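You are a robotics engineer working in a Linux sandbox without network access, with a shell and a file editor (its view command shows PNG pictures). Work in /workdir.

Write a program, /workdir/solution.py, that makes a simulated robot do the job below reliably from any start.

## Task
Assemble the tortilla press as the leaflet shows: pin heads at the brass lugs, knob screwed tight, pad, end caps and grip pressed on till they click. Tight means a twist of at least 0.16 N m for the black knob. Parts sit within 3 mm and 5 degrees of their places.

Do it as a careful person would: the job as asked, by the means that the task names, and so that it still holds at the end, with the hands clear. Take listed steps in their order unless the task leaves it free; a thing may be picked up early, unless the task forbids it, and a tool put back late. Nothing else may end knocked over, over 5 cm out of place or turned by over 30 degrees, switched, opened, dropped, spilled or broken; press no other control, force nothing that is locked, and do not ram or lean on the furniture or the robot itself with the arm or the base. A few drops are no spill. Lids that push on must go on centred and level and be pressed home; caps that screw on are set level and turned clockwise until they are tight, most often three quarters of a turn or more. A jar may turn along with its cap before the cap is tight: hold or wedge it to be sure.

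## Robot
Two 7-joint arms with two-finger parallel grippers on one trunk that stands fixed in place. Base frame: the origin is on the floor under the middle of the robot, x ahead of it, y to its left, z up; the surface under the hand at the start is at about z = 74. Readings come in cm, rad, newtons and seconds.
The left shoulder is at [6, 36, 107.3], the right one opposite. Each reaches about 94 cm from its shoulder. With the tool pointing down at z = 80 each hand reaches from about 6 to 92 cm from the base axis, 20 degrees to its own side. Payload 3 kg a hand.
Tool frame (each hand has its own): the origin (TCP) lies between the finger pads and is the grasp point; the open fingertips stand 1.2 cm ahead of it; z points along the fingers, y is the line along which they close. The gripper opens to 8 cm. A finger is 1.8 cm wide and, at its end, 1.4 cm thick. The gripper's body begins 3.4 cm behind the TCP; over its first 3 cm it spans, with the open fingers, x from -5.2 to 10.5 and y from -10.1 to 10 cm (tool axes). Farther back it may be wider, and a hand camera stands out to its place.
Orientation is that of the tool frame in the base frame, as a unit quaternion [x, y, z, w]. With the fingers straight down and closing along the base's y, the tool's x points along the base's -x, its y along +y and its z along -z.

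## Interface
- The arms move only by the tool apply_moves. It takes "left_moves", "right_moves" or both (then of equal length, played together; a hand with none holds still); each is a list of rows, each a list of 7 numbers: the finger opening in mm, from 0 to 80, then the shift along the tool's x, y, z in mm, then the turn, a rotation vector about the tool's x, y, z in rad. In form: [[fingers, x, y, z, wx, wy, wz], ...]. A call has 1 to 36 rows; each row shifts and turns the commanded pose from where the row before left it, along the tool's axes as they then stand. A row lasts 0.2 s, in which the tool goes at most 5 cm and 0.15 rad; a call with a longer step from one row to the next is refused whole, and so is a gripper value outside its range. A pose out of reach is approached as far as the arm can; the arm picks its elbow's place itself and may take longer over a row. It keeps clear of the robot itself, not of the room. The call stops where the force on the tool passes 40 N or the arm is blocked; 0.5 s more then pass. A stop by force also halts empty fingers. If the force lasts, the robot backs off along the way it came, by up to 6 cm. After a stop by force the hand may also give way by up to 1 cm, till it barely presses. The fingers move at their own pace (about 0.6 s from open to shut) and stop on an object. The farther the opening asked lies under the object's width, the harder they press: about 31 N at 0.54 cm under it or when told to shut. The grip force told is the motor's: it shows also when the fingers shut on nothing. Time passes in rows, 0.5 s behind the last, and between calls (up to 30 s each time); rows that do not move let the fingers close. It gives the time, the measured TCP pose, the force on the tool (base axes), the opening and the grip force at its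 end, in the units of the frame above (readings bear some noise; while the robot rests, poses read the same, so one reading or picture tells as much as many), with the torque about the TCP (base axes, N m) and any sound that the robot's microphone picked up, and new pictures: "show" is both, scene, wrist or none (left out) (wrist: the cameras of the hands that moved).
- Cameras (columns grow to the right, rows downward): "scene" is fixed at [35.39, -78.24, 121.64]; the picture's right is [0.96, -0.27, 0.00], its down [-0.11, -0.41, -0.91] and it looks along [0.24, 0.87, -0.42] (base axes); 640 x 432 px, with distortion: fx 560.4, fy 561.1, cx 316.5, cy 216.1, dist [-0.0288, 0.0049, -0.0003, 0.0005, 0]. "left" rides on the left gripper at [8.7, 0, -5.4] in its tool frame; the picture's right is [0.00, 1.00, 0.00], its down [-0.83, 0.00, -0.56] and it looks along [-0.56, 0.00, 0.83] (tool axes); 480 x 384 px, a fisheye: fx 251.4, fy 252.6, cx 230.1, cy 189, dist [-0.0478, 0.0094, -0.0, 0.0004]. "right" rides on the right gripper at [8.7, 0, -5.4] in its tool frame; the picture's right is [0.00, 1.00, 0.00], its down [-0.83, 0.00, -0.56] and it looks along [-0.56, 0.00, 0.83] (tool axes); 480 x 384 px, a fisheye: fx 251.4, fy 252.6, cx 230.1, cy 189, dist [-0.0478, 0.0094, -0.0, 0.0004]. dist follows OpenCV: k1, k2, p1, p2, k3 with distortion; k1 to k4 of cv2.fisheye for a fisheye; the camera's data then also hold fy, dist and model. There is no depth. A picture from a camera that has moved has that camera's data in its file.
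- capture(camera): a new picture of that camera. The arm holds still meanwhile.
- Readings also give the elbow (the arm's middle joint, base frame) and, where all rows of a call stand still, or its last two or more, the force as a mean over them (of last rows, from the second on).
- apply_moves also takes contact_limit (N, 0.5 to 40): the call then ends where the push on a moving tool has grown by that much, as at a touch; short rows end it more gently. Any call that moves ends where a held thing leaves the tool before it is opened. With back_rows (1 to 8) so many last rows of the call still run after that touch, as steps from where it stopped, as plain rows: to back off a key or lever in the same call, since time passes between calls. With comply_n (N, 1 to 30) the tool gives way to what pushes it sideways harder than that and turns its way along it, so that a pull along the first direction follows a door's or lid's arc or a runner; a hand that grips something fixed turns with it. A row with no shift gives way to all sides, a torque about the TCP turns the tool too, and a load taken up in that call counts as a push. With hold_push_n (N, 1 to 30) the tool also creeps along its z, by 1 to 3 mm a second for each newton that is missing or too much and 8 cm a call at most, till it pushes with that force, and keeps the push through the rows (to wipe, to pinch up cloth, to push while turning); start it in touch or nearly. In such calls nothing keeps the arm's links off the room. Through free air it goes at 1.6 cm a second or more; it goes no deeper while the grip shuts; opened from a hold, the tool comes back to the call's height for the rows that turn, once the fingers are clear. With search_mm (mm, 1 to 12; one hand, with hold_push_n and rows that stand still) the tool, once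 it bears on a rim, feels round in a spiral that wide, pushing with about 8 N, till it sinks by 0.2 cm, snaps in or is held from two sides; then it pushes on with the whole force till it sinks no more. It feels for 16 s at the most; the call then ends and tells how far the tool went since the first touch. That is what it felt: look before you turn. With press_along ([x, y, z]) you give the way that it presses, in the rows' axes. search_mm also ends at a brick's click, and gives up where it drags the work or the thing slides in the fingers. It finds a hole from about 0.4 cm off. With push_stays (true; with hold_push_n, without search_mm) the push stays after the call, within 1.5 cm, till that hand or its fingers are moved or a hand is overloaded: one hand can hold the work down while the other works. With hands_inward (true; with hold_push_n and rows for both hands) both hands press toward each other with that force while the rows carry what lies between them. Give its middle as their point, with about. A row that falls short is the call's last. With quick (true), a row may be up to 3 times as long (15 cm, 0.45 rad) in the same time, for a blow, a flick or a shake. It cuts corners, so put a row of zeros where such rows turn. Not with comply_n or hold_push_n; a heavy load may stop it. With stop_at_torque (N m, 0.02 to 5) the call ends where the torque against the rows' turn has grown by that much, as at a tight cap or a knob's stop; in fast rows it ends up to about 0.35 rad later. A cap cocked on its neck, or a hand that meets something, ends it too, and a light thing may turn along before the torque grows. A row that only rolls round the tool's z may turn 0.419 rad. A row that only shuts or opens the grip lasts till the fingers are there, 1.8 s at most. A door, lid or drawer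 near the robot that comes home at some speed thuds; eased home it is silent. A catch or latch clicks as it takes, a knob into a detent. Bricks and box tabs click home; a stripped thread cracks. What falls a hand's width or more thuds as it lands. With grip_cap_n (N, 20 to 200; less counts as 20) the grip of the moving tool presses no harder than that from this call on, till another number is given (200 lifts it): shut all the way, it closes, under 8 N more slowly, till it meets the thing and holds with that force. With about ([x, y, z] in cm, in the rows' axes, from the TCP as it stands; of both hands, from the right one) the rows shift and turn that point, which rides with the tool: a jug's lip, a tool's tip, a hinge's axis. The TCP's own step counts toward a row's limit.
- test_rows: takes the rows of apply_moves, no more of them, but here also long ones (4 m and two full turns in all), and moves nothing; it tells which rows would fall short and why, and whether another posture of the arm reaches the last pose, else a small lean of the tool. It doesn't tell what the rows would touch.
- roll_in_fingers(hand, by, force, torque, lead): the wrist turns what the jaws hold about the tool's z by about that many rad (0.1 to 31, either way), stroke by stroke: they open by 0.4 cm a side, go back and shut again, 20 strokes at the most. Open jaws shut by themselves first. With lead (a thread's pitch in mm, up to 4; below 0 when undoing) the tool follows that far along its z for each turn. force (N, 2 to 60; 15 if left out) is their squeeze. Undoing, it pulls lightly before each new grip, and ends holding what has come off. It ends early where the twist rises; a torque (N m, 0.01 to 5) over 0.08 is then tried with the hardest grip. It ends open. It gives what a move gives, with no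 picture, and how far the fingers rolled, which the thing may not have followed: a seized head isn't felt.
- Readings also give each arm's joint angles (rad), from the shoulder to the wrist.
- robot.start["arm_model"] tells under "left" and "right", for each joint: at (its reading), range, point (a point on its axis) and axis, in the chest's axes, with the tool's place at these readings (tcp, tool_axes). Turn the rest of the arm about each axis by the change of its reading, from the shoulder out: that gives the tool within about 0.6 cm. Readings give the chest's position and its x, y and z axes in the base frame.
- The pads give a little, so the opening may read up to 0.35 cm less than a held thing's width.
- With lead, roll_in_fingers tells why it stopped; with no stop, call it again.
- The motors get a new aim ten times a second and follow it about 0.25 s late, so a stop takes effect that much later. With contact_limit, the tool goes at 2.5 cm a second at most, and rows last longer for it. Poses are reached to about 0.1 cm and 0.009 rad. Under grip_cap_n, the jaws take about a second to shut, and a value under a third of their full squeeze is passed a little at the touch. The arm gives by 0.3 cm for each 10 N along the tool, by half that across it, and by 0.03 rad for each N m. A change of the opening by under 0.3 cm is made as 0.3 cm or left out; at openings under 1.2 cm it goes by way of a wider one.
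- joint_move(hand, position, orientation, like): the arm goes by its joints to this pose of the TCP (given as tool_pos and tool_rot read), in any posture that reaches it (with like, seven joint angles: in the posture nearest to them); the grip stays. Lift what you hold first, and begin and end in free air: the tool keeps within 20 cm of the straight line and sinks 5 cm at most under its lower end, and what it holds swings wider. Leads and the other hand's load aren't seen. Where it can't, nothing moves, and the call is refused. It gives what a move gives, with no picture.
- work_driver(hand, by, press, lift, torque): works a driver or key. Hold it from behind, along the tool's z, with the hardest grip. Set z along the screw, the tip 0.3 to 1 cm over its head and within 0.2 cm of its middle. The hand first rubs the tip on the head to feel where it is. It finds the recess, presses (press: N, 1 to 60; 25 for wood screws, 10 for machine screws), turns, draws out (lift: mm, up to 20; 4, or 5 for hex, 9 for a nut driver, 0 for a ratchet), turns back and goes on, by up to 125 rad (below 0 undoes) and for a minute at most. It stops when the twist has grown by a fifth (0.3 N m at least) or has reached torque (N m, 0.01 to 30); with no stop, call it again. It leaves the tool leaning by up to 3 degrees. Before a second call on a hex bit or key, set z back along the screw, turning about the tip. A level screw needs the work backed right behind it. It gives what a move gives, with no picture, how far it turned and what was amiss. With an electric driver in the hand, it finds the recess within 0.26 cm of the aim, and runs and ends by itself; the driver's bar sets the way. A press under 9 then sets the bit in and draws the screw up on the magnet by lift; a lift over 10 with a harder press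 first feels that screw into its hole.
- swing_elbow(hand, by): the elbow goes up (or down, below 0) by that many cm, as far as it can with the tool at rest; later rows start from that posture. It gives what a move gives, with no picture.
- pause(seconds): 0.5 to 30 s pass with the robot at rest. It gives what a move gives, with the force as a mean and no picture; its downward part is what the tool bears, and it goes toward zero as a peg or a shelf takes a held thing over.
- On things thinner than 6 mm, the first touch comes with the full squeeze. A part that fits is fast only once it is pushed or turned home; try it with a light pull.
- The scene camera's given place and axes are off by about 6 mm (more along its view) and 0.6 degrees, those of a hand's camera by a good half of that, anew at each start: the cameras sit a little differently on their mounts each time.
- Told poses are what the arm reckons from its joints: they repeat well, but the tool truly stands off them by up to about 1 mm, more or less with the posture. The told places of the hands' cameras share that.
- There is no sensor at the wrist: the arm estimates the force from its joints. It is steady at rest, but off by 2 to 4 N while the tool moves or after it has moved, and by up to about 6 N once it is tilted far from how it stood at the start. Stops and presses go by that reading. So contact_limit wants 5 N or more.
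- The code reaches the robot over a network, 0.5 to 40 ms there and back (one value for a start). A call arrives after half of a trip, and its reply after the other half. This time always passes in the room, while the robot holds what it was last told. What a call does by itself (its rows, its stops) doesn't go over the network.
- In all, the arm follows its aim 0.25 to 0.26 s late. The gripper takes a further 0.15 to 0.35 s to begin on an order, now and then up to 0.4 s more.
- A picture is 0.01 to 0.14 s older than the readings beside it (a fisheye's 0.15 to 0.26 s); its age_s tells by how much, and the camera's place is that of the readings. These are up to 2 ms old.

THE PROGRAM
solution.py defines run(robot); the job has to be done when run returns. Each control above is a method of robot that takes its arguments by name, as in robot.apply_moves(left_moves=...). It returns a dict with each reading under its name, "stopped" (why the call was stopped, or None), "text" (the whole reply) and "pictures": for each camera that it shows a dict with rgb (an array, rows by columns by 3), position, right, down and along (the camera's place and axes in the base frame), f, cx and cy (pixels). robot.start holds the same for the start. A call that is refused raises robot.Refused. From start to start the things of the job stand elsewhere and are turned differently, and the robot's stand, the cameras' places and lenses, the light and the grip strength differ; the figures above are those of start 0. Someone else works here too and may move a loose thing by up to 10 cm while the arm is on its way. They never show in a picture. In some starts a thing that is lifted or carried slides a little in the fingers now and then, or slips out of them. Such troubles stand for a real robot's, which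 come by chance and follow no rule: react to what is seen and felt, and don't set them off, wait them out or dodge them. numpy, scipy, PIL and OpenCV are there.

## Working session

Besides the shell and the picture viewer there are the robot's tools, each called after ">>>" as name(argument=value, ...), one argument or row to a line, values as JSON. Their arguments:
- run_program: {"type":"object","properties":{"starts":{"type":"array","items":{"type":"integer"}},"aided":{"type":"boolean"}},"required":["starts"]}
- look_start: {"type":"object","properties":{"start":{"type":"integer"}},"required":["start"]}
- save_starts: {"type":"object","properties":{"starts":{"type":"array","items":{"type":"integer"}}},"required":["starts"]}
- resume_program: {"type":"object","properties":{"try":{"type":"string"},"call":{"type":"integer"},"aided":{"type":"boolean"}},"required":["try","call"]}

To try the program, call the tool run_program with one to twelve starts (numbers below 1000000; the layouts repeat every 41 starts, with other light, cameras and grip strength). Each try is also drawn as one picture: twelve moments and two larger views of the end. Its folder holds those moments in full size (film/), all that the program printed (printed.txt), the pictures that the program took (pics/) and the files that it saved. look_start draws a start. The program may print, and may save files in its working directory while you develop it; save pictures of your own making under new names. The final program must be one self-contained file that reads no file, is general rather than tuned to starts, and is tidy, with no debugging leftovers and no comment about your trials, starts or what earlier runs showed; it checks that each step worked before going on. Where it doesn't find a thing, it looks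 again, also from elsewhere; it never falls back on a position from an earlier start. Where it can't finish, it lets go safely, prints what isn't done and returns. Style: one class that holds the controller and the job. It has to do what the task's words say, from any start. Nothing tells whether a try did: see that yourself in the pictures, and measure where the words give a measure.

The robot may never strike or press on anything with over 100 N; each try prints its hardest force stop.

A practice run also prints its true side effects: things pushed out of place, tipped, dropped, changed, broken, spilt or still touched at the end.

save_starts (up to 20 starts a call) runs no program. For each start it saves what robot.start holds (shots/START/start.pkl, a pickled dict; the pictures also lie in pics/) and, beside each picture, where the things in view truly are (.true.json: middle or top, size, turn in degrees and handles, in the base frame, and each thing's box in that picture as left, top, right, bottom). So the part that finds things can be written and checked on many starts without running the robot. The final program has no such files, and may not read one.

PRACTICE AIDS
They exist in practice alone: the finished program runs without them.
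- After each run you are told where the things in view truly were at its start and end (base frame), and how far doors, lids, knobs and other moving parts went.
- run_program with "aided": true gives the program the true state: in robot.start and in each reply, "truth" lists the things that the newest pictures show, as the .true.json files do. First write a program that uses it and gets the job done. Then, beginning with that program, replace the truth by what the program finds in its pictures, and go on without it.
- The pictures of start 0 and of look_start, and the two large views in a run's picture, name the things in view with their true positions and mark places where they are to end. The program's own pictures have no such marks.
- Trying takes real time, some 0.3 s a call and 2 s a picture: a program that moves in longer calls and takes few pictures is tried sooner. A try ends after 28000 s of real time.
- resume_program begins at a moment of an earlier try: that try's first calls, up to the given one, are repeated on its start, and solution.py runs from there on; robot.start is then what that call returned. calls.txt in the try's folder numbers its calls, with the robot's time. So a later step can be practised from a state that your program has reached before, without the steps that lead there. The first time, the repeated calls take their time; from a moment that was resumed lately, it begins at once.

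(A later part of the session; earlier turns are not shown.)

```bash
cd /workdir && ls && ls dev runs && cat solution.py
```

```text
dev
m0.png
m1.png
pics
runs
shots
solution.py
start0
tab.py
dev:
cal32.pkl
lib0.py
lib1.py
m1.py
m2.py
m3.py
m4.py
measure.py
mont.py
shapes.py
vis.py

runs:
002_start1
005_start0
006_start0
007_start32
008_start38
009_start38
010_start38
011_start38
012_start38
import numpy as np, pickle, json, re
from scipy.spatial.transform import Rotation as Rot
from PIL import Image
LOG=open('log.txt','w')
def log(*a): print(*a,file=LOG,flush=True)
def rot(v): return Rot.from_rotvec(v).as_matrix()
def yawR(d): return rot([0,0,np.radians(d)])
def down(yaw): return yawR(yaw)@np.diag([-1.,1,-1])
class X:
    def __init__(s,robot):
        s.r=robot; s.last=robot.start; s.open={h:(80 if robot.start[h+'_finger_force']<5 and robot.start[h+'_opening']>7.9 else 0 if robot.start[h+'_finger_force']>5 else robot.start[h+'_opening']*10) for h in('left','right')}
        s.cmd={h:s.pose(h) for h in('left','right')}
    def pose(s,h):
        return np.array(s.last[h+'_tool_pos']),Rot.from_quat(s.last[h+'_tool_rot']).as_matrix()
    def note(s):
        for l in s.last['text'].split('\n'):
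            if not re.match(r'(left_|right_|clock|chest|left joints|right joints|stops so|hardest)',l): log('    >>',l[:110])
    def call(s,h,rows,**kw):
        s.last=s.r.apply_moves(**{h+'_moves':rows},**kw); s.note()
    def go(s,h,p,R=None,step=4.,turn=0.13,op=None,tag=None,**kw):
        p=np.array(p,float); p0,R0=s.cmd[h]
        if R is None: R=R0
        if op is not None: s.open[h]=op
        rv=Rot.from_matrix(R0.T@R).as_rotvec()
        n=int(max(1,np.ceil(np.linalg.norm(p-p0)/step),np.ceil(np.linalg.norm(rv)/turn)))
        rows=[[float(v) for v in [s.open[h],*((R0@rot(rv*i/n)).T@(p-p0)/n*10),*(rv/n)]] for i in range(n)]
        s.cmd[h]=(p,R)
        for i in range(0,len(rows),36):
            s.call(h,rows[i:i+36],**kw)
            if s.last['stopped']: s.cmd[h]=s.pose(h); break
        q,Q=s.pose(h)
        if tag: log(tag,'at',np.round(q,2),'err',np.round(q-p,2),'F',s.last[h+'_contact_force'])
        return s.last
    def up(s,h,z): s.go(h,[*s.cmd[h][0][:2],z])
    def over(s,h,p,R,z=88,op=None):
        if s.cmd[h][0][2]<z: s.up(h,z)
        s.go(h,[p[0],p[1],z],R,op=op); s.go(h,p,R,step=2)
    def grip(s,h,op,**kw):
        s.open[h]=op
        s.call(h,[[op,0,0,0,0,0,0]]*3,**kw)
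        log('grip',op,s.last[h+'_opening'])
    def snap(s,cam,name):
        s.last=s.r.pause(seconds=0.5)
        r=s.r.capture(camera=cam); p=r['pictures'][cam]
        pickle.dump({'pic':p,'truth':r.get('truth'),'read':{k:v for k,v in s.last.items() if k not in('pictures','truth')}},open(name+'.pkl','wb'))
        Image.fromarray(p['rgb']).save(name+'.png')
        s.truth=r.get('truth')
    def T(s,n,near=None,fresh=None,quiet=False):
        t=[t for t in (s.truth if fresh else s.r.start['truth']) if t['name']==n]
        if not t: log('not seen',n); return None,None
        t=t[0] if near is None else min(t,key=lambda t:np.linalg.norm(np.array(t['centre'])-near))
        (quiet or log(n,t['centre'],t['yaw'],t['tilt'])); return np.array(t['centre']),t['yaw']+90
def run(robot):
    x=X(robot); L,R='left','right'
    def fresh(h,n,k=None):
        c=np.array(k); x.over(h,[c[0],c[1],90],down(0),z=90); x.snap(h,'look'); return x.T(n,near=c,fresh=1,quiet=1)
    def get(h,n): return x.T(n,near=x.pose(h)[0],fresh=1,quiet=1)
    def show(h,tag,*names):
        x.snap(h,tag); log('==',tag)
        for n in names: x.T(n,near=x.pose(h)[0],fresh=1)
    def frm(h,n):
        x.snap(h,'tmp'); c,y=get(h,n)
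        if c is None: x.snap('scene','tmp'); c,y=get(h,n)
        Q=yawR(y); o=c+Q@[1.5 if n=='press lid' else 0,0,0]; o[2]=75.4
        return (lambda *v: o+Q@np.array(v)),y
    def servo(h,n,want,it=2):
        for i in range(it):
            x.snap(h,'tmp'); c,_=get(h,n); x.go(h,x.cmd[h][0]+want-c,step=.5)
        x.snap(h,'pre_'+n[-3:]); log('servo',n,np.round(get(h,n)[0]-want,2))
    def rel(h,d,**k): x.go(h,x.cmd[h][0]+np.array(d),**k)
    def pin(X_,Z,k):
        c,py=fresh(R,'steel pin',k); py+=180; g=c+yawR(py)@[-3.45+1.1-.95,0,0]
        x.over(R,g,down(py),op=30); x.grip(R,0); x.up(R,87); b,by=frm(R,'press base'); ey=yawR(by)[:,1]
        x.over(R,b(X_,-2.14-5.8-.95-.6,Z),down(by+90),z=87); servo(R,'steel pin',b(X_,-2.14-.6-3.45,Z))
        for d in (2.5,1.5,2.3): rel(R,ey*d,step=.25,tag='pin',contact_limit=8)
        x.grip(R,23); x.up(R,90); show(R,'pin_done%d'%Z,'steel pin','press lid','press base')
    def cap(X_,Z,k):
        c,cy=fresh(R,'black end cap',k); cy=cy-90
        g=c+[0,0,.55]+yawR(cy)@[.2,0,0]
        x.over(R,g,down(cy+180),op=36); x.grip(R,0); x.up(R,87); b,by=frm(R,'press base'); ey=yawR(by)[:,1]
        x.over(R,b(X_,3.66+1.1+.5,Z+.6),down(by-90),z=87); x.snap(R,'tmp'); p,_=get(R,'steel pin'); servo(R,'black end cap',p+ey*(3.45+.9+.5))
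        rel(R,-ey*1.9,step=.15,tag='cap',contact_limit=8)
        x.grip(R,23); x.up(R,90); show(R,'cap_on%d'%Z,'black end cap','steel pin')
        c1,_=get(R,'black end cap'); c2,_=get(R,'steel pin')
        if c1[2]<78: raise SystemExit
        m=(c1+ey*.9+c2-ey*3.45)/2
        x.over(R,m+[0,0,3],down(by),z=90,op=80); e=x.pose(R)[0]-x.cmd[R][0]; x.go(R,m-e+[0,0,.1],step=.3,tag='sq',contact_limit=8); show(R,'sq_pre%d'%Z)
        x.grip(R,0); show(R,'sq%d'%Z); x.grip(R,80); x.up(R,90); show(R,'sq_done%d'%Z,'black end cap','steel pin')
    parkL=lambda:(x.up(L,95),x.go(L,[45,35,100],down(0))); parkR=lambda:(x.up(R,95),x.go(R,[45,-40,100],down(0)))


    for k in range(2):
        x.last=robot.roll_in_fingers(hand=L,by=12,force=20,torque=0.25,lead=1.); x.note(); x.cmd[L]=x.pose(L); log(x.pose(L)[0],x.last['left_opening'],x.last['left_ft_torque']); show(L,'knob_%d'%k,'black knob','press lid')
    log([k for k in x.last if not k.startswith(('left_','right_'))])
    x.open[L]=50; x.up(L,98); log(x.last['left_joint angles'])
    def home(h):
        x.last=robot.joint_move(hand=h,position=[45,30 if h==L else -36,100],orientation=[0,1,0,0],like=[.1 if h==L else 0,-.2,0,2.3,0,1.05,.1]); x.note(); x.cmd[h]=(np.array([45,30 if h==L else -36,100.]),down(0)); log('home',x.last[h+'_joint angles'],x.pose(h)[0])
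    home(L); parkL=lambda:(x.up(L,98),home(L)); parkR=lambda:(x.up(R,98),home(R))
    c,ly=fresh(R,'press lever',[57.7,-41.8,76])
    x.over(R,c+yawR(ly)@[3.5,0,.55],down(ly),op=36); x.grip(R,0); x.up(R,88); x.go(R,[62,-6,92]); b,by=frm(R,'press base')
    x.over(R,b(3.5,0,6.6+.55+2.5),down(by)); servo(R,'press lever',b(0,0,6.6+2.3))
    rel(R,[0,0,-2.4],step=.3,tag='lever',contact_limit=6)
    if x.pose(R)[0][2]>83.3:
        rel(R,[0,0,-.1])
        for d in (.1,.1,-.3,-.1,.2): rel(R,[0,d,0],tag='wig')
        x.go(R,[*x.cmd[R][0][:2],82.5],step=.3,tag='lever',contact_limit=6)
    x.grip(R,24); x.up(R,92); show(R,'lever_done','press lever')
    pin(10.42,6.6,[51,-28,77]); cap(10.42,6.6,[66,-27,76])
    c,gy=fresh(R,'wooden grip',[64.4,-34.8,76.7])
    x.over(R,c+yawR(gy)@[2.5,0,.3],down(gy),op=46); x.grip(R,0); x.up(R,90); x.go(R,[52,-6,92]); x.snap(R,'tmp'); c,ly=get(R,'press lever'); ex=yawR(ly)[:,0]; show(R,'lev','press lever')
    x.over(R,c-ex*(11.4+1.75+.5)+[0,0,.3],down(ly),z=90); servo(R,'wooden grip',c-ex*(11.4+4.25+.5))
    x.over(L,c+ex*7.5+[0,0,.3],down(ly+179-360),z=95,op=30); x.grip(L,0); log(x.pose(L)[0],c); x.snap('scene','two')
    for d in (1.5,1.5,.6,.3,.3,.3,.3,.3,.3,.3):
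        rel(R,ex*d,step=.15,tag='grip',contact_limit=25)
    x.grip(R,34); x.grip(L,24); parkL(); x.up(R,95); show(R,'grip_done','wooden grip','press lever','press base'); parkR()

    t=robot.test_rows(left_moves=[[80,-200,0,0,0,0,0],[80,-300,0,0,0,0,0]]); log(t['text'][-500:]); log(list(t.keys()))
    for h,p in((L,[55,15,92]),(R,[55,-15,92])):
        x.go(h,p); sg=1 if h==L else -1
        for a in (-60,-120,-170,-200,-120,0,50,80,0):
            x.go(h,p,down(a*sg)); log(h,a*sg,np.round(x.last[h+'_joint angles'],2),np.round(x.last[h+'_elbow']))
        home(h)
```

```bash
cd /workdir && cat dev/vis.py dev/shapes.py dev/measure.py dev/m4.py tab.py
```

```text
import numpy as np, cv2, pickle
from scipy.spatial.transform import Rotation as Rot
def unit(v):
    v=np.asarray(v,float); return v/np.linalg.norm(v,axis=-1,keepdims=True)
def rot(v): return Rot.from_rotvec(v).as_matrix()
def pose(p=(0,0,0),R=None):
    T=np.eye(4); T[:3,3]=p
    if R is not None: T[:3,:3]=R
    return T
def yawR(d): return rot([0,0,np.radians(d)])
def tf(T,P): return P@T[:3,:3].T+T[:3,3]
def circle(r,n=32,c=(0,0),ph=0.):
    a=ph+np.arange(n)*2*np.pi/n
    return np.column_stack([c[0]+r*np.cos(a),c[1]+r*np.sin(a)])
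def lift(o,axis,h): return np.insert(np.asarray(o,float),axis,h,axis=1)
def prism(o,axis,a,b): return np.array([lift(o,axis,a),lift(o,axis,b)])
def box(x0,x1,y0,y1,z0,z1): return prism([(x0,y0),(x1,y0),(x1,y1),(x0,y1)],2,z0,z1)
def lathe(prof,axis,n=32,c=(0,0)): return np.array([lift(circle(r,n,c),axis,h) for h,r in prof])
def lug(x,w,z0,zc,y0,y1):
    a=np.linspace(0,np.pi,13)
    return prism([(x-w,z0),(x+w,z0)]+[(x+w*np.cos(t),zc+w*np.sin(t)) for t in a],1,y0,y1)
def hole(axis,h,c,r,sgn):
    n=np.zeros(3); n[axis]=sgn
    return (lift(circle(r,16,c),axis,h),n)
def build(solids,holes=(),step=0.25,like=None):
    """sample points on the edges of convex lofts"""
    A=[];B=[];N1=[];N2=[];S=[];planes=[];sid=[]
    for k,s in enumerate(solids):
        m,n,_=s.shape; c=s.reshape(-1,3).mean(0); nx=np.roll(s,-1,1)
        side=unit(np.cross(nx[1:]-s[:-1],s[1:]-nx[:-1])); mid=(s[:-1]+nx[1:])/2
        side*=np.sign(((mid-c)*side).sum(-1))[...,None]
        ax=unit(s[-1].mean(0)-s[0].mean(0))
        F=np.concatenate([np.tile(-ax,(1,n,1)),side,np.tile(ax,(1,n,1))])
        A+=[s.reshape(-1,3),s[:-1].reshape(-1,3)];B+=[nx.reshape(-1,3),s[1:].reshape(-1,3)]
        N1+=[F[:-1].reshape(-1,3),side.reshape(-1,3)];N2+=[F[1:].reshape(-1,3),np.roll(side,1,1).reshape(-1,3)]
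        S.append(np.full((2*m-1)*n,k))
        pn=np.vstack([-ax,ax,side.reshape(-1,3)]); pp=np.vstack([s[0,0],s[-1,0],mid.reshape(-1,3)])
        planes.append((pn,(pn*pp).sum(1)))
    for ring,nrm in holes:
        A.append(ring+nrm*.03);B.append(np.roll(ring,-1,0)+nrm*.03);N1.append(np.tile(nrm,(len(ring),1)));N2.append(N1[-1]);S.append(np.full(len(ring),-1))
    A,B,N1,N2,S=map(np.concatenate,(A,B,N1,N2,S))
    if like is None:
        cnt=np.maximum(1,np.round(np.linalg.norm(B-A,axis=1)/step)).astype(int)
        e=np.repeat(np.arange(len(A)),cnt); t=np.concatenate([(np.arange(c)+.5)/c for c in cnt])
    else: e,t=like['e'],like['t']
    sharp=((N1*N2).sum(1)<0.8)|(S<0)
    return dict(e=e,t=t,P=A[e]+(B-A)[e]*t[:,None],D=unit(B-A)[e],N1=N1[e],N2=N2[e],sharp=sharp[e],S=S[e],planes=planes,solids=solids)
def hidden(M,P,eye,own=None,grow=0.02):
    h=np.zeros(len(P),bool); V=eye-P
    for k,(n,d) in enumerate(M['planes']):
        num=d+grow-P@n.T; den=V@n.T; den[np.abs(den)<1e-9]=1e-9; t=num/den
        hit=np.maximum(np.where(den<0,t,-9).max(1),0)<np.minimum(np.where(den>0,t,9).min(1),1)
        h|=hit if own is None else hit&(own!=k)
    return h
def visible(M,eye):
    V=unit(eye-M['P']); a=(V*M['N1']).sum(1); b=(V*M['N2']).sum(1)
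    sil=a*b<0; idx=np.flatnonzero(sil|(M['sharp']&(np.minimum(a,b)>0.15)))
    idx=idx[~hidden(M,M['P'][idx],eye,M['S'][idx])]
    return idx,sil[idx]
def project(pic,Pc):
    r=np.hypot(Pc[...,0],Pc[...,1])+1e-9; th=np.arctan2(r,Pc[...,2]); t2=th*th; k=pic['dist']
    s=th*(1+t2*(k[0]+t2*(k[1]+t2*(k[2]+t2*k[3]))))/r
    return np.stack([pic['f']*s*Pc[...,0]+pic['cx'],pic['fy']*s*Pc[...,1]+pic['cy']],-1)
def campose(pic): return pose(pic['position'],np.column_stack([pic['right'],pic['down'],pic['along']]))
def prep(pic):
    im=np.sqrt(pic['rgb'].astype(np.float32)+8)*16
    return cv2.GaussianBlur(im,(0,0),0.6)
def search(im,uv,n,R,sig=None):
    s=np.arange(-R-1,R+1.01,0.5); t=np.column_stack([-n[:,1],n[:,0]]); prof=0
    for o in (-1,0,1):
        q=(uv[:,None]+o*t[:,None]+s[None,:,None]*n[:,None]).astype(np.float32)
        prof=prof+cv2.remap(im,q[...,0],q[...,1],cv2.INTER_CUBIC)/3
    g=prof[:,2:]-prof[:,:-2]; s=s[1:-1]; g=np.linalg.norm(g,axis=2)
    pk=(g[:,1:-1]>=g[:,:-2])&(g[:,1:-1]>g[:,2:])
    sc=pk*np.sqrt(g[:,1:-1])*np.exp(-.5*(s[1:-1]/(sig or R*.7))**2)
    j=sc.argmax(1)+1; i=np.arange(len(uv)); a,b,c=g[i,j-1],g[i,j],g[i,j+1]
    off=s[j]+.25*(a-c)/np.minimum(a-2*b+c,-1e-6)
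    return off,np.where(sc.max(1)>0,b,0)
from vis import *
def base(R=8.5,z0=1.0,z1=2.1,Rp=8.2,z2=2.2,xt=10.4,xs=10.4,w=1.2,gi=.9,go=2.1,zt=6.6,zs=3.9,rh=.4,zb=2.1,wb=1.0,zk=5.75,ws=1.2,gis=.9,gos=2.1):
    S=[lathe([(z0,R),(z1,R)],2,96),lathe([(z2-.02,Rp),(z2,Rp)],2,96),box(8,xt+w,-go,go,z0,zb),box(-xs-ws,-8,-gos,gos,z0,zb),box(xt-wb,xt+wb,-gi,gi,zb,zk)]
    H=[]
    for x,z,ww,a,b in((xt,zt,w,gi,go),(-xs,zs,ws,gis,gos)):
        for s in(-1,1):
            S.append(lug(x,ww,zb,z,s*a,s*b)); H+=[hole(1,s*b,(x,z),rh,s),hole(1,s*a,(x,z),rh,-s)]
    return S,H
def lid(R=8.5,z1=.8,z2=1.0,R2=7.6,x0=-7.5,x1=7.5,w=.8,zr=2.8,xh=-10.4,zh=1.7,hw=1.1,wt=.75,zn=2.2,zn0=1.,ra=-2.,rb=2.,rw=.2,zz=3.0,sx=-1.,sy=-5.,sr=.3,sz=2.1,rh=.4,hh=1.1):
    S=[lathe([(0,R),(z1,R)],2,96),lathe([(z1,R2),(z2,R2)],2,96),box(x0,x1,-w,w,z2,zr),box(xh-hw,xh+hw,-wt,wt,zh-hh,zh+hh),box(xh+hw,x0,-wt,wt,zn0,zn),
       box(ra-rw,ra+rw,-w,w,zr,zz),box(rb-rw,rb+rw,-w,w,zr,zz),lathe([(z2,sr),(sz,sr)],2,16,(sx,sy))]
    return S,[hole(1,s*wt,(xh,zh),rh,s) for s in(-1,1)]
def pad(l=1.5,w=1.15,h=1.8,wi=.85,hi=1.35):
    return [box(-l,l,-w,w,hi,h),box(-l,l,-w,-wi,0,hi),box(-l,l,wi,w,0,hi)],[]
def knob(R=1.6,h=2.8,r=.95,hb=.8):
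    return [lathe([(hb,R),(h,R)],2),lathe([(0,r),(hb,r)],2)],[]
def pin(R=.9,h=1.2,r=.33,l=5.7,tl=.5,tr=.15):
    return [lathe([(-h,R),(0,R)],0,24),lathe([(0,r),(l-tl,r),(l,tr)],0,24)],[]
def cap(a=.8,l=.9,rh=.38):
    return [prism(circle(a/np.cos(np.pi/6),6),0,-l,l)],[hole(0,l,(0,0),rh,1)]
def grip(a=1.3,l=4.25,rh=.55):
    return [prism(circle(a/np.cos(np.pi/8),8,ph=np.pi/8),0,-l,l)],[hole(0,l,(0,0),rh,1)]
def lever(a=.8,x1=11.4,x0=-7.4,xe=-11.4,r=.5,xh=10.4,rh=.42,tl=.3,tr=.3):
    return [box(x0,x1,-a,a,-a,a),lathe([(xe,tr),(xe+tl,r),(x0,r)],0,24)],[hole(1,s*a,(xh,0),rh,s) for s in(-1,1)]
import sys,inspect,glob,os
sys.path.insert(0,'/workdir/dev')
from vis import *
import shapes
def load(d,n):
    x=pickle.load(open(f'{d}/{n}.pkl','rb')); p=x['pic']; p['im']=prep(p); p['name']=n; p['C']=campose(p); return p
def delta(v): return pose(v[:3],rot(v[3:]))
def overlay(items,out,cols=3,size=640):
    tiles=[]
    for pic,uv in items:
        ok=(uv[:,0]>0)&(uv[:,0]<480)&(uv[:,1]>0)&(uv[:,1]<384); uv=uv[ok]
        c=(uv.min(0)+uv.max(0))/2; k=size/((uv.max(0)-uv.min(0)).max()+16)
        A=np.array([[-k,0,size/2+k*c[0]],[0,-k,size*.4+k*c[1]]])
        g=(255*(pic['rgb']/255.)**.7).astype(np.uint8)
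        t=cv2.warpAffine(g,A,(size,int(size*.8)),flags=cv2.INTER_CUBIC)
        for u in uv@A[:,:2].T+A[:,2]: cv2.circle(t,(int(round(u[0])),int(round(u[1]))),1,(0,255,0),-1)
        cv2.putText(t,pic.get('name',''),(3,14),0,.5,(255,255,0)); tiles.append(t)
    while len(tiles)%cols: tiles.append(tiles[0]*0)
    cv2.imwrite(out,np.vstack([np.hstack(tiles[i:i+cols]) for i in range(0,len(tiles),cols)])[...,::-1])
def measure(fn,T0,pics,hands,cal,free,fixcal=False,zfree=False,over={},sched=(8,8,6,6,4,4,3,3,2,2,2),viewsig=.04):
    par={k:v.default for k,v in inspect.signature(fn).parameters.items()}; par.update(over)
    names=list(par) if free=='all' else [k for k in par if k not in free[1:]] if free and free[0]=='-' else free
    nv=len(pics); x=np.zeros(3+12+len(names)+3*nv+1); x[3:15]=np.concatenate([cal['left'],cal['right']]); x[15:15+len(names)]=[par[k] for k in names]; x0=x.copy()
    sig=np.array([1,1,.1]+([1e-4]*12 if fixcal else [.3]*3+[.006]*3+[.3]*3+[.006]*3)+[.15]*len(names)+[viewsig]*3*nv+[.3 if zfree else 1e-4])
    def state(x,like=None):
        M=build(*fn(**{**par,**dict(zip(names,x[15:]))}),like=like)
        T=pose(T0[:3,3]+[x[0],x[1],x[-1]],rot([0,0,x[2]])@T0[:3,:3])
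        return M,T,[np.linalg.inv(pose(x[15+len(names)+3*i:][:3])@p['C']@delta(x[3:9] if h=='left' else x[9:15]))@T for i,(p,h) in enumerate(zip(pics,hands))]
    for it,R in enumerate(sched):
        M,T,Q=state(x); obs=[]
        for p,q in zip(pics,Q):
            idx,sil=visible(M,np.linalg.inv(q)[:3,3]); Pc=tf(q,M['P'][idx]); uv=project(p,Pc)
            t=unit(project(p,Pc+.01*M['D'][idx]@q[:3,:3].T)-uv); n=np.column_stack([-t[:,1],t[:,0]])
            off,g=search(p['im'],uv,n,R)
            ok=(g>5)&(uv[:,0]>15)&(uv[:,0]<465)&(uv[:,1]>10)&(uv[:,1]<325)&~((uv[:,1]>262)&(np.abs(uv[:,0]-230)>75))
            obs.append((idx[ok],n[ok],(uv+off[:,None]*n)[ok],np.minimum(g[ok]/15,1)*np.where(sil[ok],1,.5),uv))
        def res(x):
            M2,T,Q=state(x,M)
            return np.concatenate([((project(p,tf(q,M2['P'][o[0]]))-o[2])*o[1]).sum(1) for p,q,o in zip(pics,Q,obs)])
        r=res(x); J=np.column_stack([(res(x+1e-4*e)-r)/1e-4 for e in np.eye(len(x))]); w0=np.concatenate([o[3] for o in obs]); dx=np.zeros(len(x))
        s=sig.copy()
        if it<2: s[15:15+len(names)]=.003
        for _ in range(5):
            w=w0/(1+((r+J@dx)/(R*.25))**2)/4
            H=J.T@(J*w[:,None])+np.diag(1/s**2); dx=-np.linalg.solve(H,J.T@(w*r)+(x-x0)/s**2)
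        x+=dx
    sd=np.sqrt(np.diag(np.linalg.inv(H)))
    M,T,Q=state(x)
    print(fn.__name__,'pos',T[:3,3].round(2),'dyaw %.2f'%np.degrees(x[2]),'med res %.2f'%np.median(np.abs(r)),'viewshift %.3f'%x[15+len(names):].std())
    if not fixcal: print(' cal',x[3:15].round(3))
    print(' ',', '.join('%s=%.2f'%(k,v)+('?' if e>.05 else '') for k,v,e in zip(names,x[15:],sd[15:])))
    return {'left':x[3:9],'right':x[9:15]},[(p,o[4]) for p,o in zip(pics,obs)]
from measure import *
d='/workdir/runs/007_start32'
show=[]
for n in ('fing_80_0','fing_80_1','fing_20_1'):
    x=pickle.load(open(f'{d}/{n}.pkl','rb')); p=load(d,n); r=x['read']
    T=pose(r['left_tool_pos'],Rot.from_quat(r['left_tool_rot']).as_matrix()); o=r['left_opening']/2
    C=p['C']@delta(np.array([-0.164,0.088,0.029,-0.003,0.002,0.005]))
    S=[box(-.9,.9,s*o,s*(o+1.4),-.9,.9) for s in(-1,1)]+[box(-2,2,-10,10,-8,-3.7),box(-5.2,-3,-2,2,-8,-5.5)]
    M=build(S,step=.15); q=np.linalg.inv(C)@T
    idx,_=visible(M,np.linalg.inv(q)[:3,3]); show.append((p,project(p,tf(q,M['P'][idx]))))
overlay(show,'/workdir/m0.png',size=640)
# arm model check
def arm(h,p,R):
    s=1 if h=='left' else -1; S=np.array([6,36*s,107.3]); z=R[:,2]; P7=p-21*z; f=unit(P7-S)
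    for _ in range(12):
        u=unit(f-z*(f@z)); W=P7-8.8*u; v=W-S; D=np.linalg.norm(v); v/=D; w=unit(np.array([0,0,1.])-v*v[2])
        a=np.arccos(np.clip((D*D+39.28**2-32.66**2)/(2*D*39.28),-1,1))-0.2117
        f=v*np.cos(a)-w*np.sin(a)
    q7=s*np.arctan2(u@R[:,1]*-1,-u@R[:,0])
    return D,np.arccos(f@z),q7,np.arctan2(np.cross(f,u)@np.cross(f,np.cross(np.cross(w,v),f))*0+np.cross(np.cross(f,z),np.cross(w,v))@f,np.cross(f,z)@np.cross(w,v))
for f in sorted(glob.glob(d+'/*.pkl'))[::5]+glob.glob('/workdir/runs/011_start38/cap_on*.pkl')+glob.glob('/workdir/runs/011_start38/knob_set.pkl'):
    x=pickle.load(open(f,'rb')); r=x['read']
    h=min(('left','right'),key=lambda h:np.linalg.norm(r[h+'_tool_pos']-x['pic']['position']))
    print(os.path.basename(f)[:12].ljust(12),h[0],np.round(arm(h,np.array(r[h+'_tool_pos']),Rot.from_quat(r[h+'_tool_rot']).as_matrix()),2),np.round(r[h+'_joint angles'],2)[[2,5,6,4]],np.round(r[h+'_elbow']))
import json,glob,pickle,sys
def truth(s):
    seen={}
    for c in ['scene','left','right']:
        for t in json.load(open(f'shots/{s}/pics/000_{c}.true.json'))['things']:
            seen[(t['name'],tuple(t['centre']))]=t
    return list(seen.values())
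if __name__=='__main__':
  for s in range(0,43):
    T=truth(s)
    def f(n,z=False):
        for t in T:
            if t['name']==n: return '%3.0f %3.0f %4.0f'%(t['centre'][0],t['centre'][1],t['yaw'])+((' t%d z%.1f'%(t['tilt'],t['foot_top_z'][0])) if z else '')
        return '?'
    print(s,'B',f('bamboo prep board'),'|base',f('press base'),'|lid',f('press lid'),'|pad',f('white pad',1),'|knob',f('black knob',1),'|lf',f('leaflet'))
```

>>> resume_program(
  try="runs/012_start38",
  call=170,
  aided=true,
)

```text
start 38: the program ran to its end; ended at 663 s after 184 calls; force stops 4, the hardest at 81 N; side effects: none; picture: runs/013_start38/film.png
truly, at the start (base frame, cm): press base middle [58.7, -6.3, 79.3], turned -89.0 degrees; press lid middle [63.6, 22.1, 76.9], turned 60.0 degrees; press lever middle [57.7, -41.8, 76.2], turned -89.0 degrees; steel pin middle [44.5, -27.8, 77.0], turned -179.0 degrees; steel pin middle [51.0, -27.7, 77.0], turned -179.0 degrees; white pad middle [43.8, -2.9, 76.3], turned 119.0 degrees; black knob middle [42.4, 27.3, 76.8], turned 28.0 degrees; wooden grip middle [64.4, -34.8, 76.7], turned -89.0 degrees; black end cap middle [59.9, -21.4, 76.2], turned 90.0 degrees; black end cap middle [66.0, -26.8, 76.2], turned 90.0 degrees; bamboo prep board middle [56.7, -6.4, 75.5], turned -89.0 degrees
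truly, at the end (base frame, cm): press base middle [53.9, -23.6, 79.3], turned -88.0 degrees; press lid middle [52.4, -23.9, 79.3], turned -90.0 degrees; press lever middle [60.5, -47.6, 76.2], turned -90.0 degrees; steel pin middle [43.5, -23.8, 79.1], turned -177.0 degrees; steel pin middle [48.9, -34.1, 77.0], turned -179.0 degrees; white pad middle [53.4, -23.9, 80.2], turned 89.0 degrees; black knob middle [51.9, -29.1, 80.0], turned 128.0 degrees; wooden grip middle [44.9, -47.5, 76.7], turned -90.0 degrees; black end cap middle [43.4, -20.8, 79.1], turned -178.0 degrees; black end cap middle [43.4, -20.6, 76.2], turned 172.0 degrees; bamboo prep board middle [54.9, -12.2, 75.5], turned -90.0 degrees
```

```bash
cd /workdir && ls runs/013_start38; cat runs/013_start38/log.txt; tail -20 runs/013_start38/calls.txt; cat runs/013_start38/printed.txt
```

```text
calls.txt
cap_on6.pkl
cap_on6.png
film
film.png
grip_done.pkl
grip_done.png
knob_0.pkl
knob_0.png
knob_1.pkl
knob_1.png
lev.pkl
lev.png
lever_done.pkl
lever_done.png
log.txt
look.pkl
look.png
pics
pin_done6.pkl
pin_done6.png
pre_cap.pkl
pre_cap.png
pre_pin.pkl
pre_pin.png
pre_rip.pkl
pre_rip.png
pre_ver.pkl
pre_ver.png
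printed.txt
solution.py
sq6.pkl
sq6.png
sq_done6.pkl
sq_done6.png
sq_pre6.pkl
sq_pre6.png
tmp.pkl
tmp.png
two.pkl
two.png
    >> fingers rolled: 5.445
    >> strokes: 4
    >> stopped: the twist at the wrist rose to the torque asked for
[ 56.89 -11.35  81.83] 4.81 [0.16, 0.09, -0.17]
== knob_0
black knob [56.9, -11.3, 80.0] 134.0 0
press lid [57.2, -6.1, 79.3] -87.0 0
    >> fingers rolled: 0.017
    >> strokes: 2
    >> stopped: the twist at the wrist rose to the torque asked for
[ 56.82 -11.45  81.84] 4.81 [0.11, -0.08, -0.05]
== knob_1
black knob [56.9, -11.4, 80.0] 132.0 0
press lid [57.2, -6.2, 79.3] -88.0 0
['stopped', 'text', 'clock', 'chest position', 'chest axes', 'truth', 'pictures']
[0.195, 0.654, 0.719, 1.538, -0.485, 1.126, -2.456]
home [-0.145, -0.384, 0.302, 2.656, 0.148, 0.86, 0.042] [44.95 29.98 99.94]
grip 0 1.57
    >> heard: thud
    >> stopped in row 3 (right hand): the held thing left the tool; the commanded pose is now the measured one
    >> right hand out of reach, approached as far as the arm can: row 22 (row 22: the arm is stretched; short by 0.6 
    >> right hand out of reach, approached as far as the arm can: row 1 (row 1: the arm is stretched; short by 0.5 cm
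    >> right hand out of reach, approached as far as the arm can: row 1 (row 1: the arm is stretched; short by 0.5 cm
    >> right hand out of reach, approached as far as the arm can: row 1 (row 1: the arm is stretched; short by 0.5 cm
    >> right hand out of reach, approached as far as the arm can: row 1 (row 1: the arm is stretched; short by 0.5 cm
servo press lever [ -1.1 -35.4  -8.1]
lever at [62.79 21.07 89.17] err [ -1.71 -43.49  -9.68] F [-1.3, 0.7, 0.8]
wig at [62.77 21.1  89.07] err [ -1.73 -43.56  -9.68] F [-0.9, -0.1, 0.8]
wig at [62.77 21.1  89.07] err [ -1.73 -43.66  -9.68] F [-0.9, 0.0, 0.8]
wig at [62.72 20.82 89.01] err [ -1.78 -43.64  -9.74] F [0.2, 0.0, 1.6]
wig at [62.74 20.69 88.98] err [ -1.76 -43.67  -9.77] F [-1.2, -0.3, -0.9]
wig at [62.75 20.85 89.04] err [ -1.75 -43.71  -9.71] F [-0.3, -0.3, -0.7]
    >> right hand out of reach, approached as far as the arm can: row 15 (row 15: the arm would meet the other arm; s
lever at [62.72 20.77 79.41] err [ -1.78 -43.79  -3.09] F [-0.4, -0.5, 0.1]
grip 24 2.4
    >> right hand out of reach, approached as far as the arm can: row 2 (row 2: the arm would meet the other arm; sho
== lever_done
press lever [57.7, -41.7, 76.2] -89.0 90
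    >> stopped in row 6 (right hand): the force on the tool passed its limit at 81 N (the readings are from after the
grip 0 0.0
    >> right hand out of reach, approached as far as the arm can: row 12 (row 12: the arm is stretched; short by 0.7 
servo steel pin [-16.34  -2.53  -5.  ]
pin at [ 86.52 -29.37  88.3 ] err [-11.33  -2.05  -3.7 ] F [-2.3, 0.8, 1.2]
pin at [ 86.43 -27.85  88.22] err [-11.55  -2.02  -3.78] F [-0.9, -0.9, -0.9]
    >> right hand out of reach, approached as far as the arm can: row 7 (row 7: the arm is stretched; short by 0.4 cm
pin at [ 86.38 -26.47  88.19] err [-11.8   -2.93  -3.81] F [0.0, 0.3, 1.5]
grip 23 2.29
    >> stopped in row 1 (right hand): the force on the tool passed its limit at 40 N (the readings are from after the
== pin_done6
steel pin [48.9, -34.1, 77.0] -179.0 90
press lid [53.8, -24.7, 79.3] -98.0 0
press base [55.4, -24.5, 79.3] -95.0 0
grip 0 1.77
servo black end cap [-0.02 -0.03  0.  ]
    >> stopped in row 9 (right hand): the force on the tool changed by as much as was asked; the commanded pose now l
cap at [ 45.06 -19.05  79.84] err [0.04 0.75 0.04] F [2.0, 0.4, 0.8]
grip 23 2.29
== cap_on6
black end cap [43.3, -20.8, 79.1] -178.0 90
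steel pin [43.5, -23.8, 79.1] -177.0 90
sq at [ 43.22 -23.57  79.23] err [-0.27 -0.02 -0.03] F [-1.4, -1.3, -0.9]
== sq_pre6
grip 0 7.42
== sq6
grip 80 8.0
== sq_done6
black end cap [43.3, -20.8, 79.1] -178.0 90
steel pin [43.5, -23.8, 79.1] -177.0 90
grip 0 2.56
== lev
press lever [55.4, -47.5, 76.2] -90.0 90
    >> stopped in row 2 (right hand): the force on the tool passed its limit at 45 N (the readings are from after the
servo wooden grip [-0.05 -0.1   0.5 ]
    >> left hand out of reach, approached as far as the arm can: row 15 (row 15: joint 7 at its end (1 is at the shou
    >> stopped in row 10 (left hand): the force on the tool passed its limit at 40 N (the readings are from after the
grip 0 0.0
[ 55.46 -15.03  79.84] [ 55.4 -47.5  76.2]
grip at [ 43.11 -47.58  76.74] err [-0.02 -0.02  0.02] F [-1.0, 0.3, -1.4]
grip at [ 44.61 -47.6   76.75] err [-0.02 -0.04  0.03] F [-0.5, -0.5, 1.0]
grip at [ 45.2  -47.61  76.73] err [-0.03 -0.05  0.01] F [-1.1, -1.2, -0.2]
grip at [ 45.5  -47.6   76.73] err [-0.03 -0.04  0.01] F [-0.8, -1.3, -0.2]
grip at [ 45.78 -47.59  76.71] err [-0.05 -0.03 -0.01] F [-0.3, -0.1, 0.2]
grip at [ 46.12 -47.56  76.73] err [-0.01  0.    0.01] F [-0.8, -0.1, -0.9]
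grip at [ 46.41 -47.59  76.72] err [-0.02 -0.03  0.  ] F [0.2, 0.7, -0.5]
grip at [ 46.7  -47.57  76.74] err [-0.03 -0.01  0.02] F [-1.4, -0.4, -1.7]
grip at [ 47.   -47.53  76.73] err [-0.03  0.03  0.01] F [-2.3, -1.0, 1.0]
grip at [ 47.31 -47.55  76.73] err [-0.02  0.01  0.01] F [-0.7, -0.6, -0.4]
grip 34 3.36
grip 24 2.4
home [-0.141, -0.384, 0.298, 2.656, 0.147, 0.857, 0.042] [45.01 30.05 99.98]
== grip_done
wooden grip [44.9, -47.5, 76.7] -90.0 90
press lever [60.5, -47.6, 76.2] -90.0 90
press base [53.9, -23.6, 79.3] -88.0 0
home [-0.353, -0.405, 0.358, 2.667, 0.182, 0.866, -0.141] [ 45.02 -36.04  99.97]
left hand would fall short: row 2 (row 2: the arm is stretched; short by 9.8 cm and 0.0 rad; no clear posture reaches the last pose from here)
['stopped', 'text', 'left hand would fall short', 'truth', 'pictures']
left -60 [-0.16  0.21  0.56  2.27 -0.17  0.7  -0.52] [ 20.  34. 137.]
left -120 [-0.28  0.23  0.68  2.27 -0.22  0.71 -1.53] [ 20.  35. 137.]
left -170 [-0.44  0.26  0.84  2.27 -0.3   0.72 -2.35] [ 21.  36. 136.]
left -200 [-0.52  0.29  0.93  2.27 -0.36  0.72 -2.84] [ 21.  37. 136.]
left -120 [-0.3   0.23  0.7   2.27 -0.23  0.71 -1.53] [ 20.  35. 137.]
left 0 [-0.02  0.19  0.43  2.27 -0.12  0.7   0.49] [ 19.  33. 137.]
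left 50 [ 0.08  0.18  0.33  2.28 -0.09  0.69  1.35] [ 19.  32. 137.]
left 80 [ 0.14  0.18  0.27  2.27 -0.08  0.69  1.86] [ 19.  32. 137.]
left 0 [-0.06  0.2   0.47  2.27 -0.13  0.7   0.5 ] [ 20.  33. 137.]
home [-0.145, -0.382, 0.3, 2.655, 0.145, 0.86, 0.045] [45.   30.03 99.98]
right 60 [-0.35  0.24  0.75  2.27 -0.25  0.71 -0.47] [ 20. -35. 137.]
right 120 [-0.48  0.28  0.89  2.26 -0.34  0.72 -1.45] [ 21. -37. 136.]
right 170 [-0.65  0.36  1.06  2.26 -0.46  0.76 -2.24] [ 22. -39. 135.]
right 200 [-0.73  0.42  1.14  2.25 -0.55  0.79 -2.7 ] [ 23. -41. 135.]
right 120 [-0.49  0.28  0.89  2.26 -0.32  0.73 -1.46] [ 21. -37. 136.]
right 0 [-0.16  0.21  0.56  2.27 -0.16  0.7   0.52] [ 20. -34. 137.]
right -50 [-0.04  0.2   0.45  2.27 -0.13  0.7   1.37] [ 20. -33. 137.]
right -80 [-0.04  0.2   0.44  2.27 -0.13  0.7   1.89] [ 20. -33. 137.]
right 0 [-0.17  0.21  0.58  2.27 -0.18  0.71  0.53] [ 20. -34. 137.]
home [-0.349, -0.408, 0.356, 2.669, 0.178, 0.864, -0.133] [ 45.01 -36.03 100.01]
335 618.7 s apply_moves
336 620.6 s apply_moves
337 622.2 s apply_moves
338 624.9 s apply_moves
339 628.9 s apply_moves
340 630.8 s apply_moves
341 632.4 s apply_moves
342 635.1 s apply_moves
343 636.7 s joint_move
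344 639.4 s apply_moves
345 642.5 s apply_moves
346 644.8 s apply_moves
347 646.7 s apply_moves
348 648.2 s apply_moves
349 651.0 s apply_moves
350 654.9 s apply_moves
351 656.8 s apply_moves
352 658.4 s apply_moves
353 661.1 s apply_moves
354 663.0 s joint_move
```

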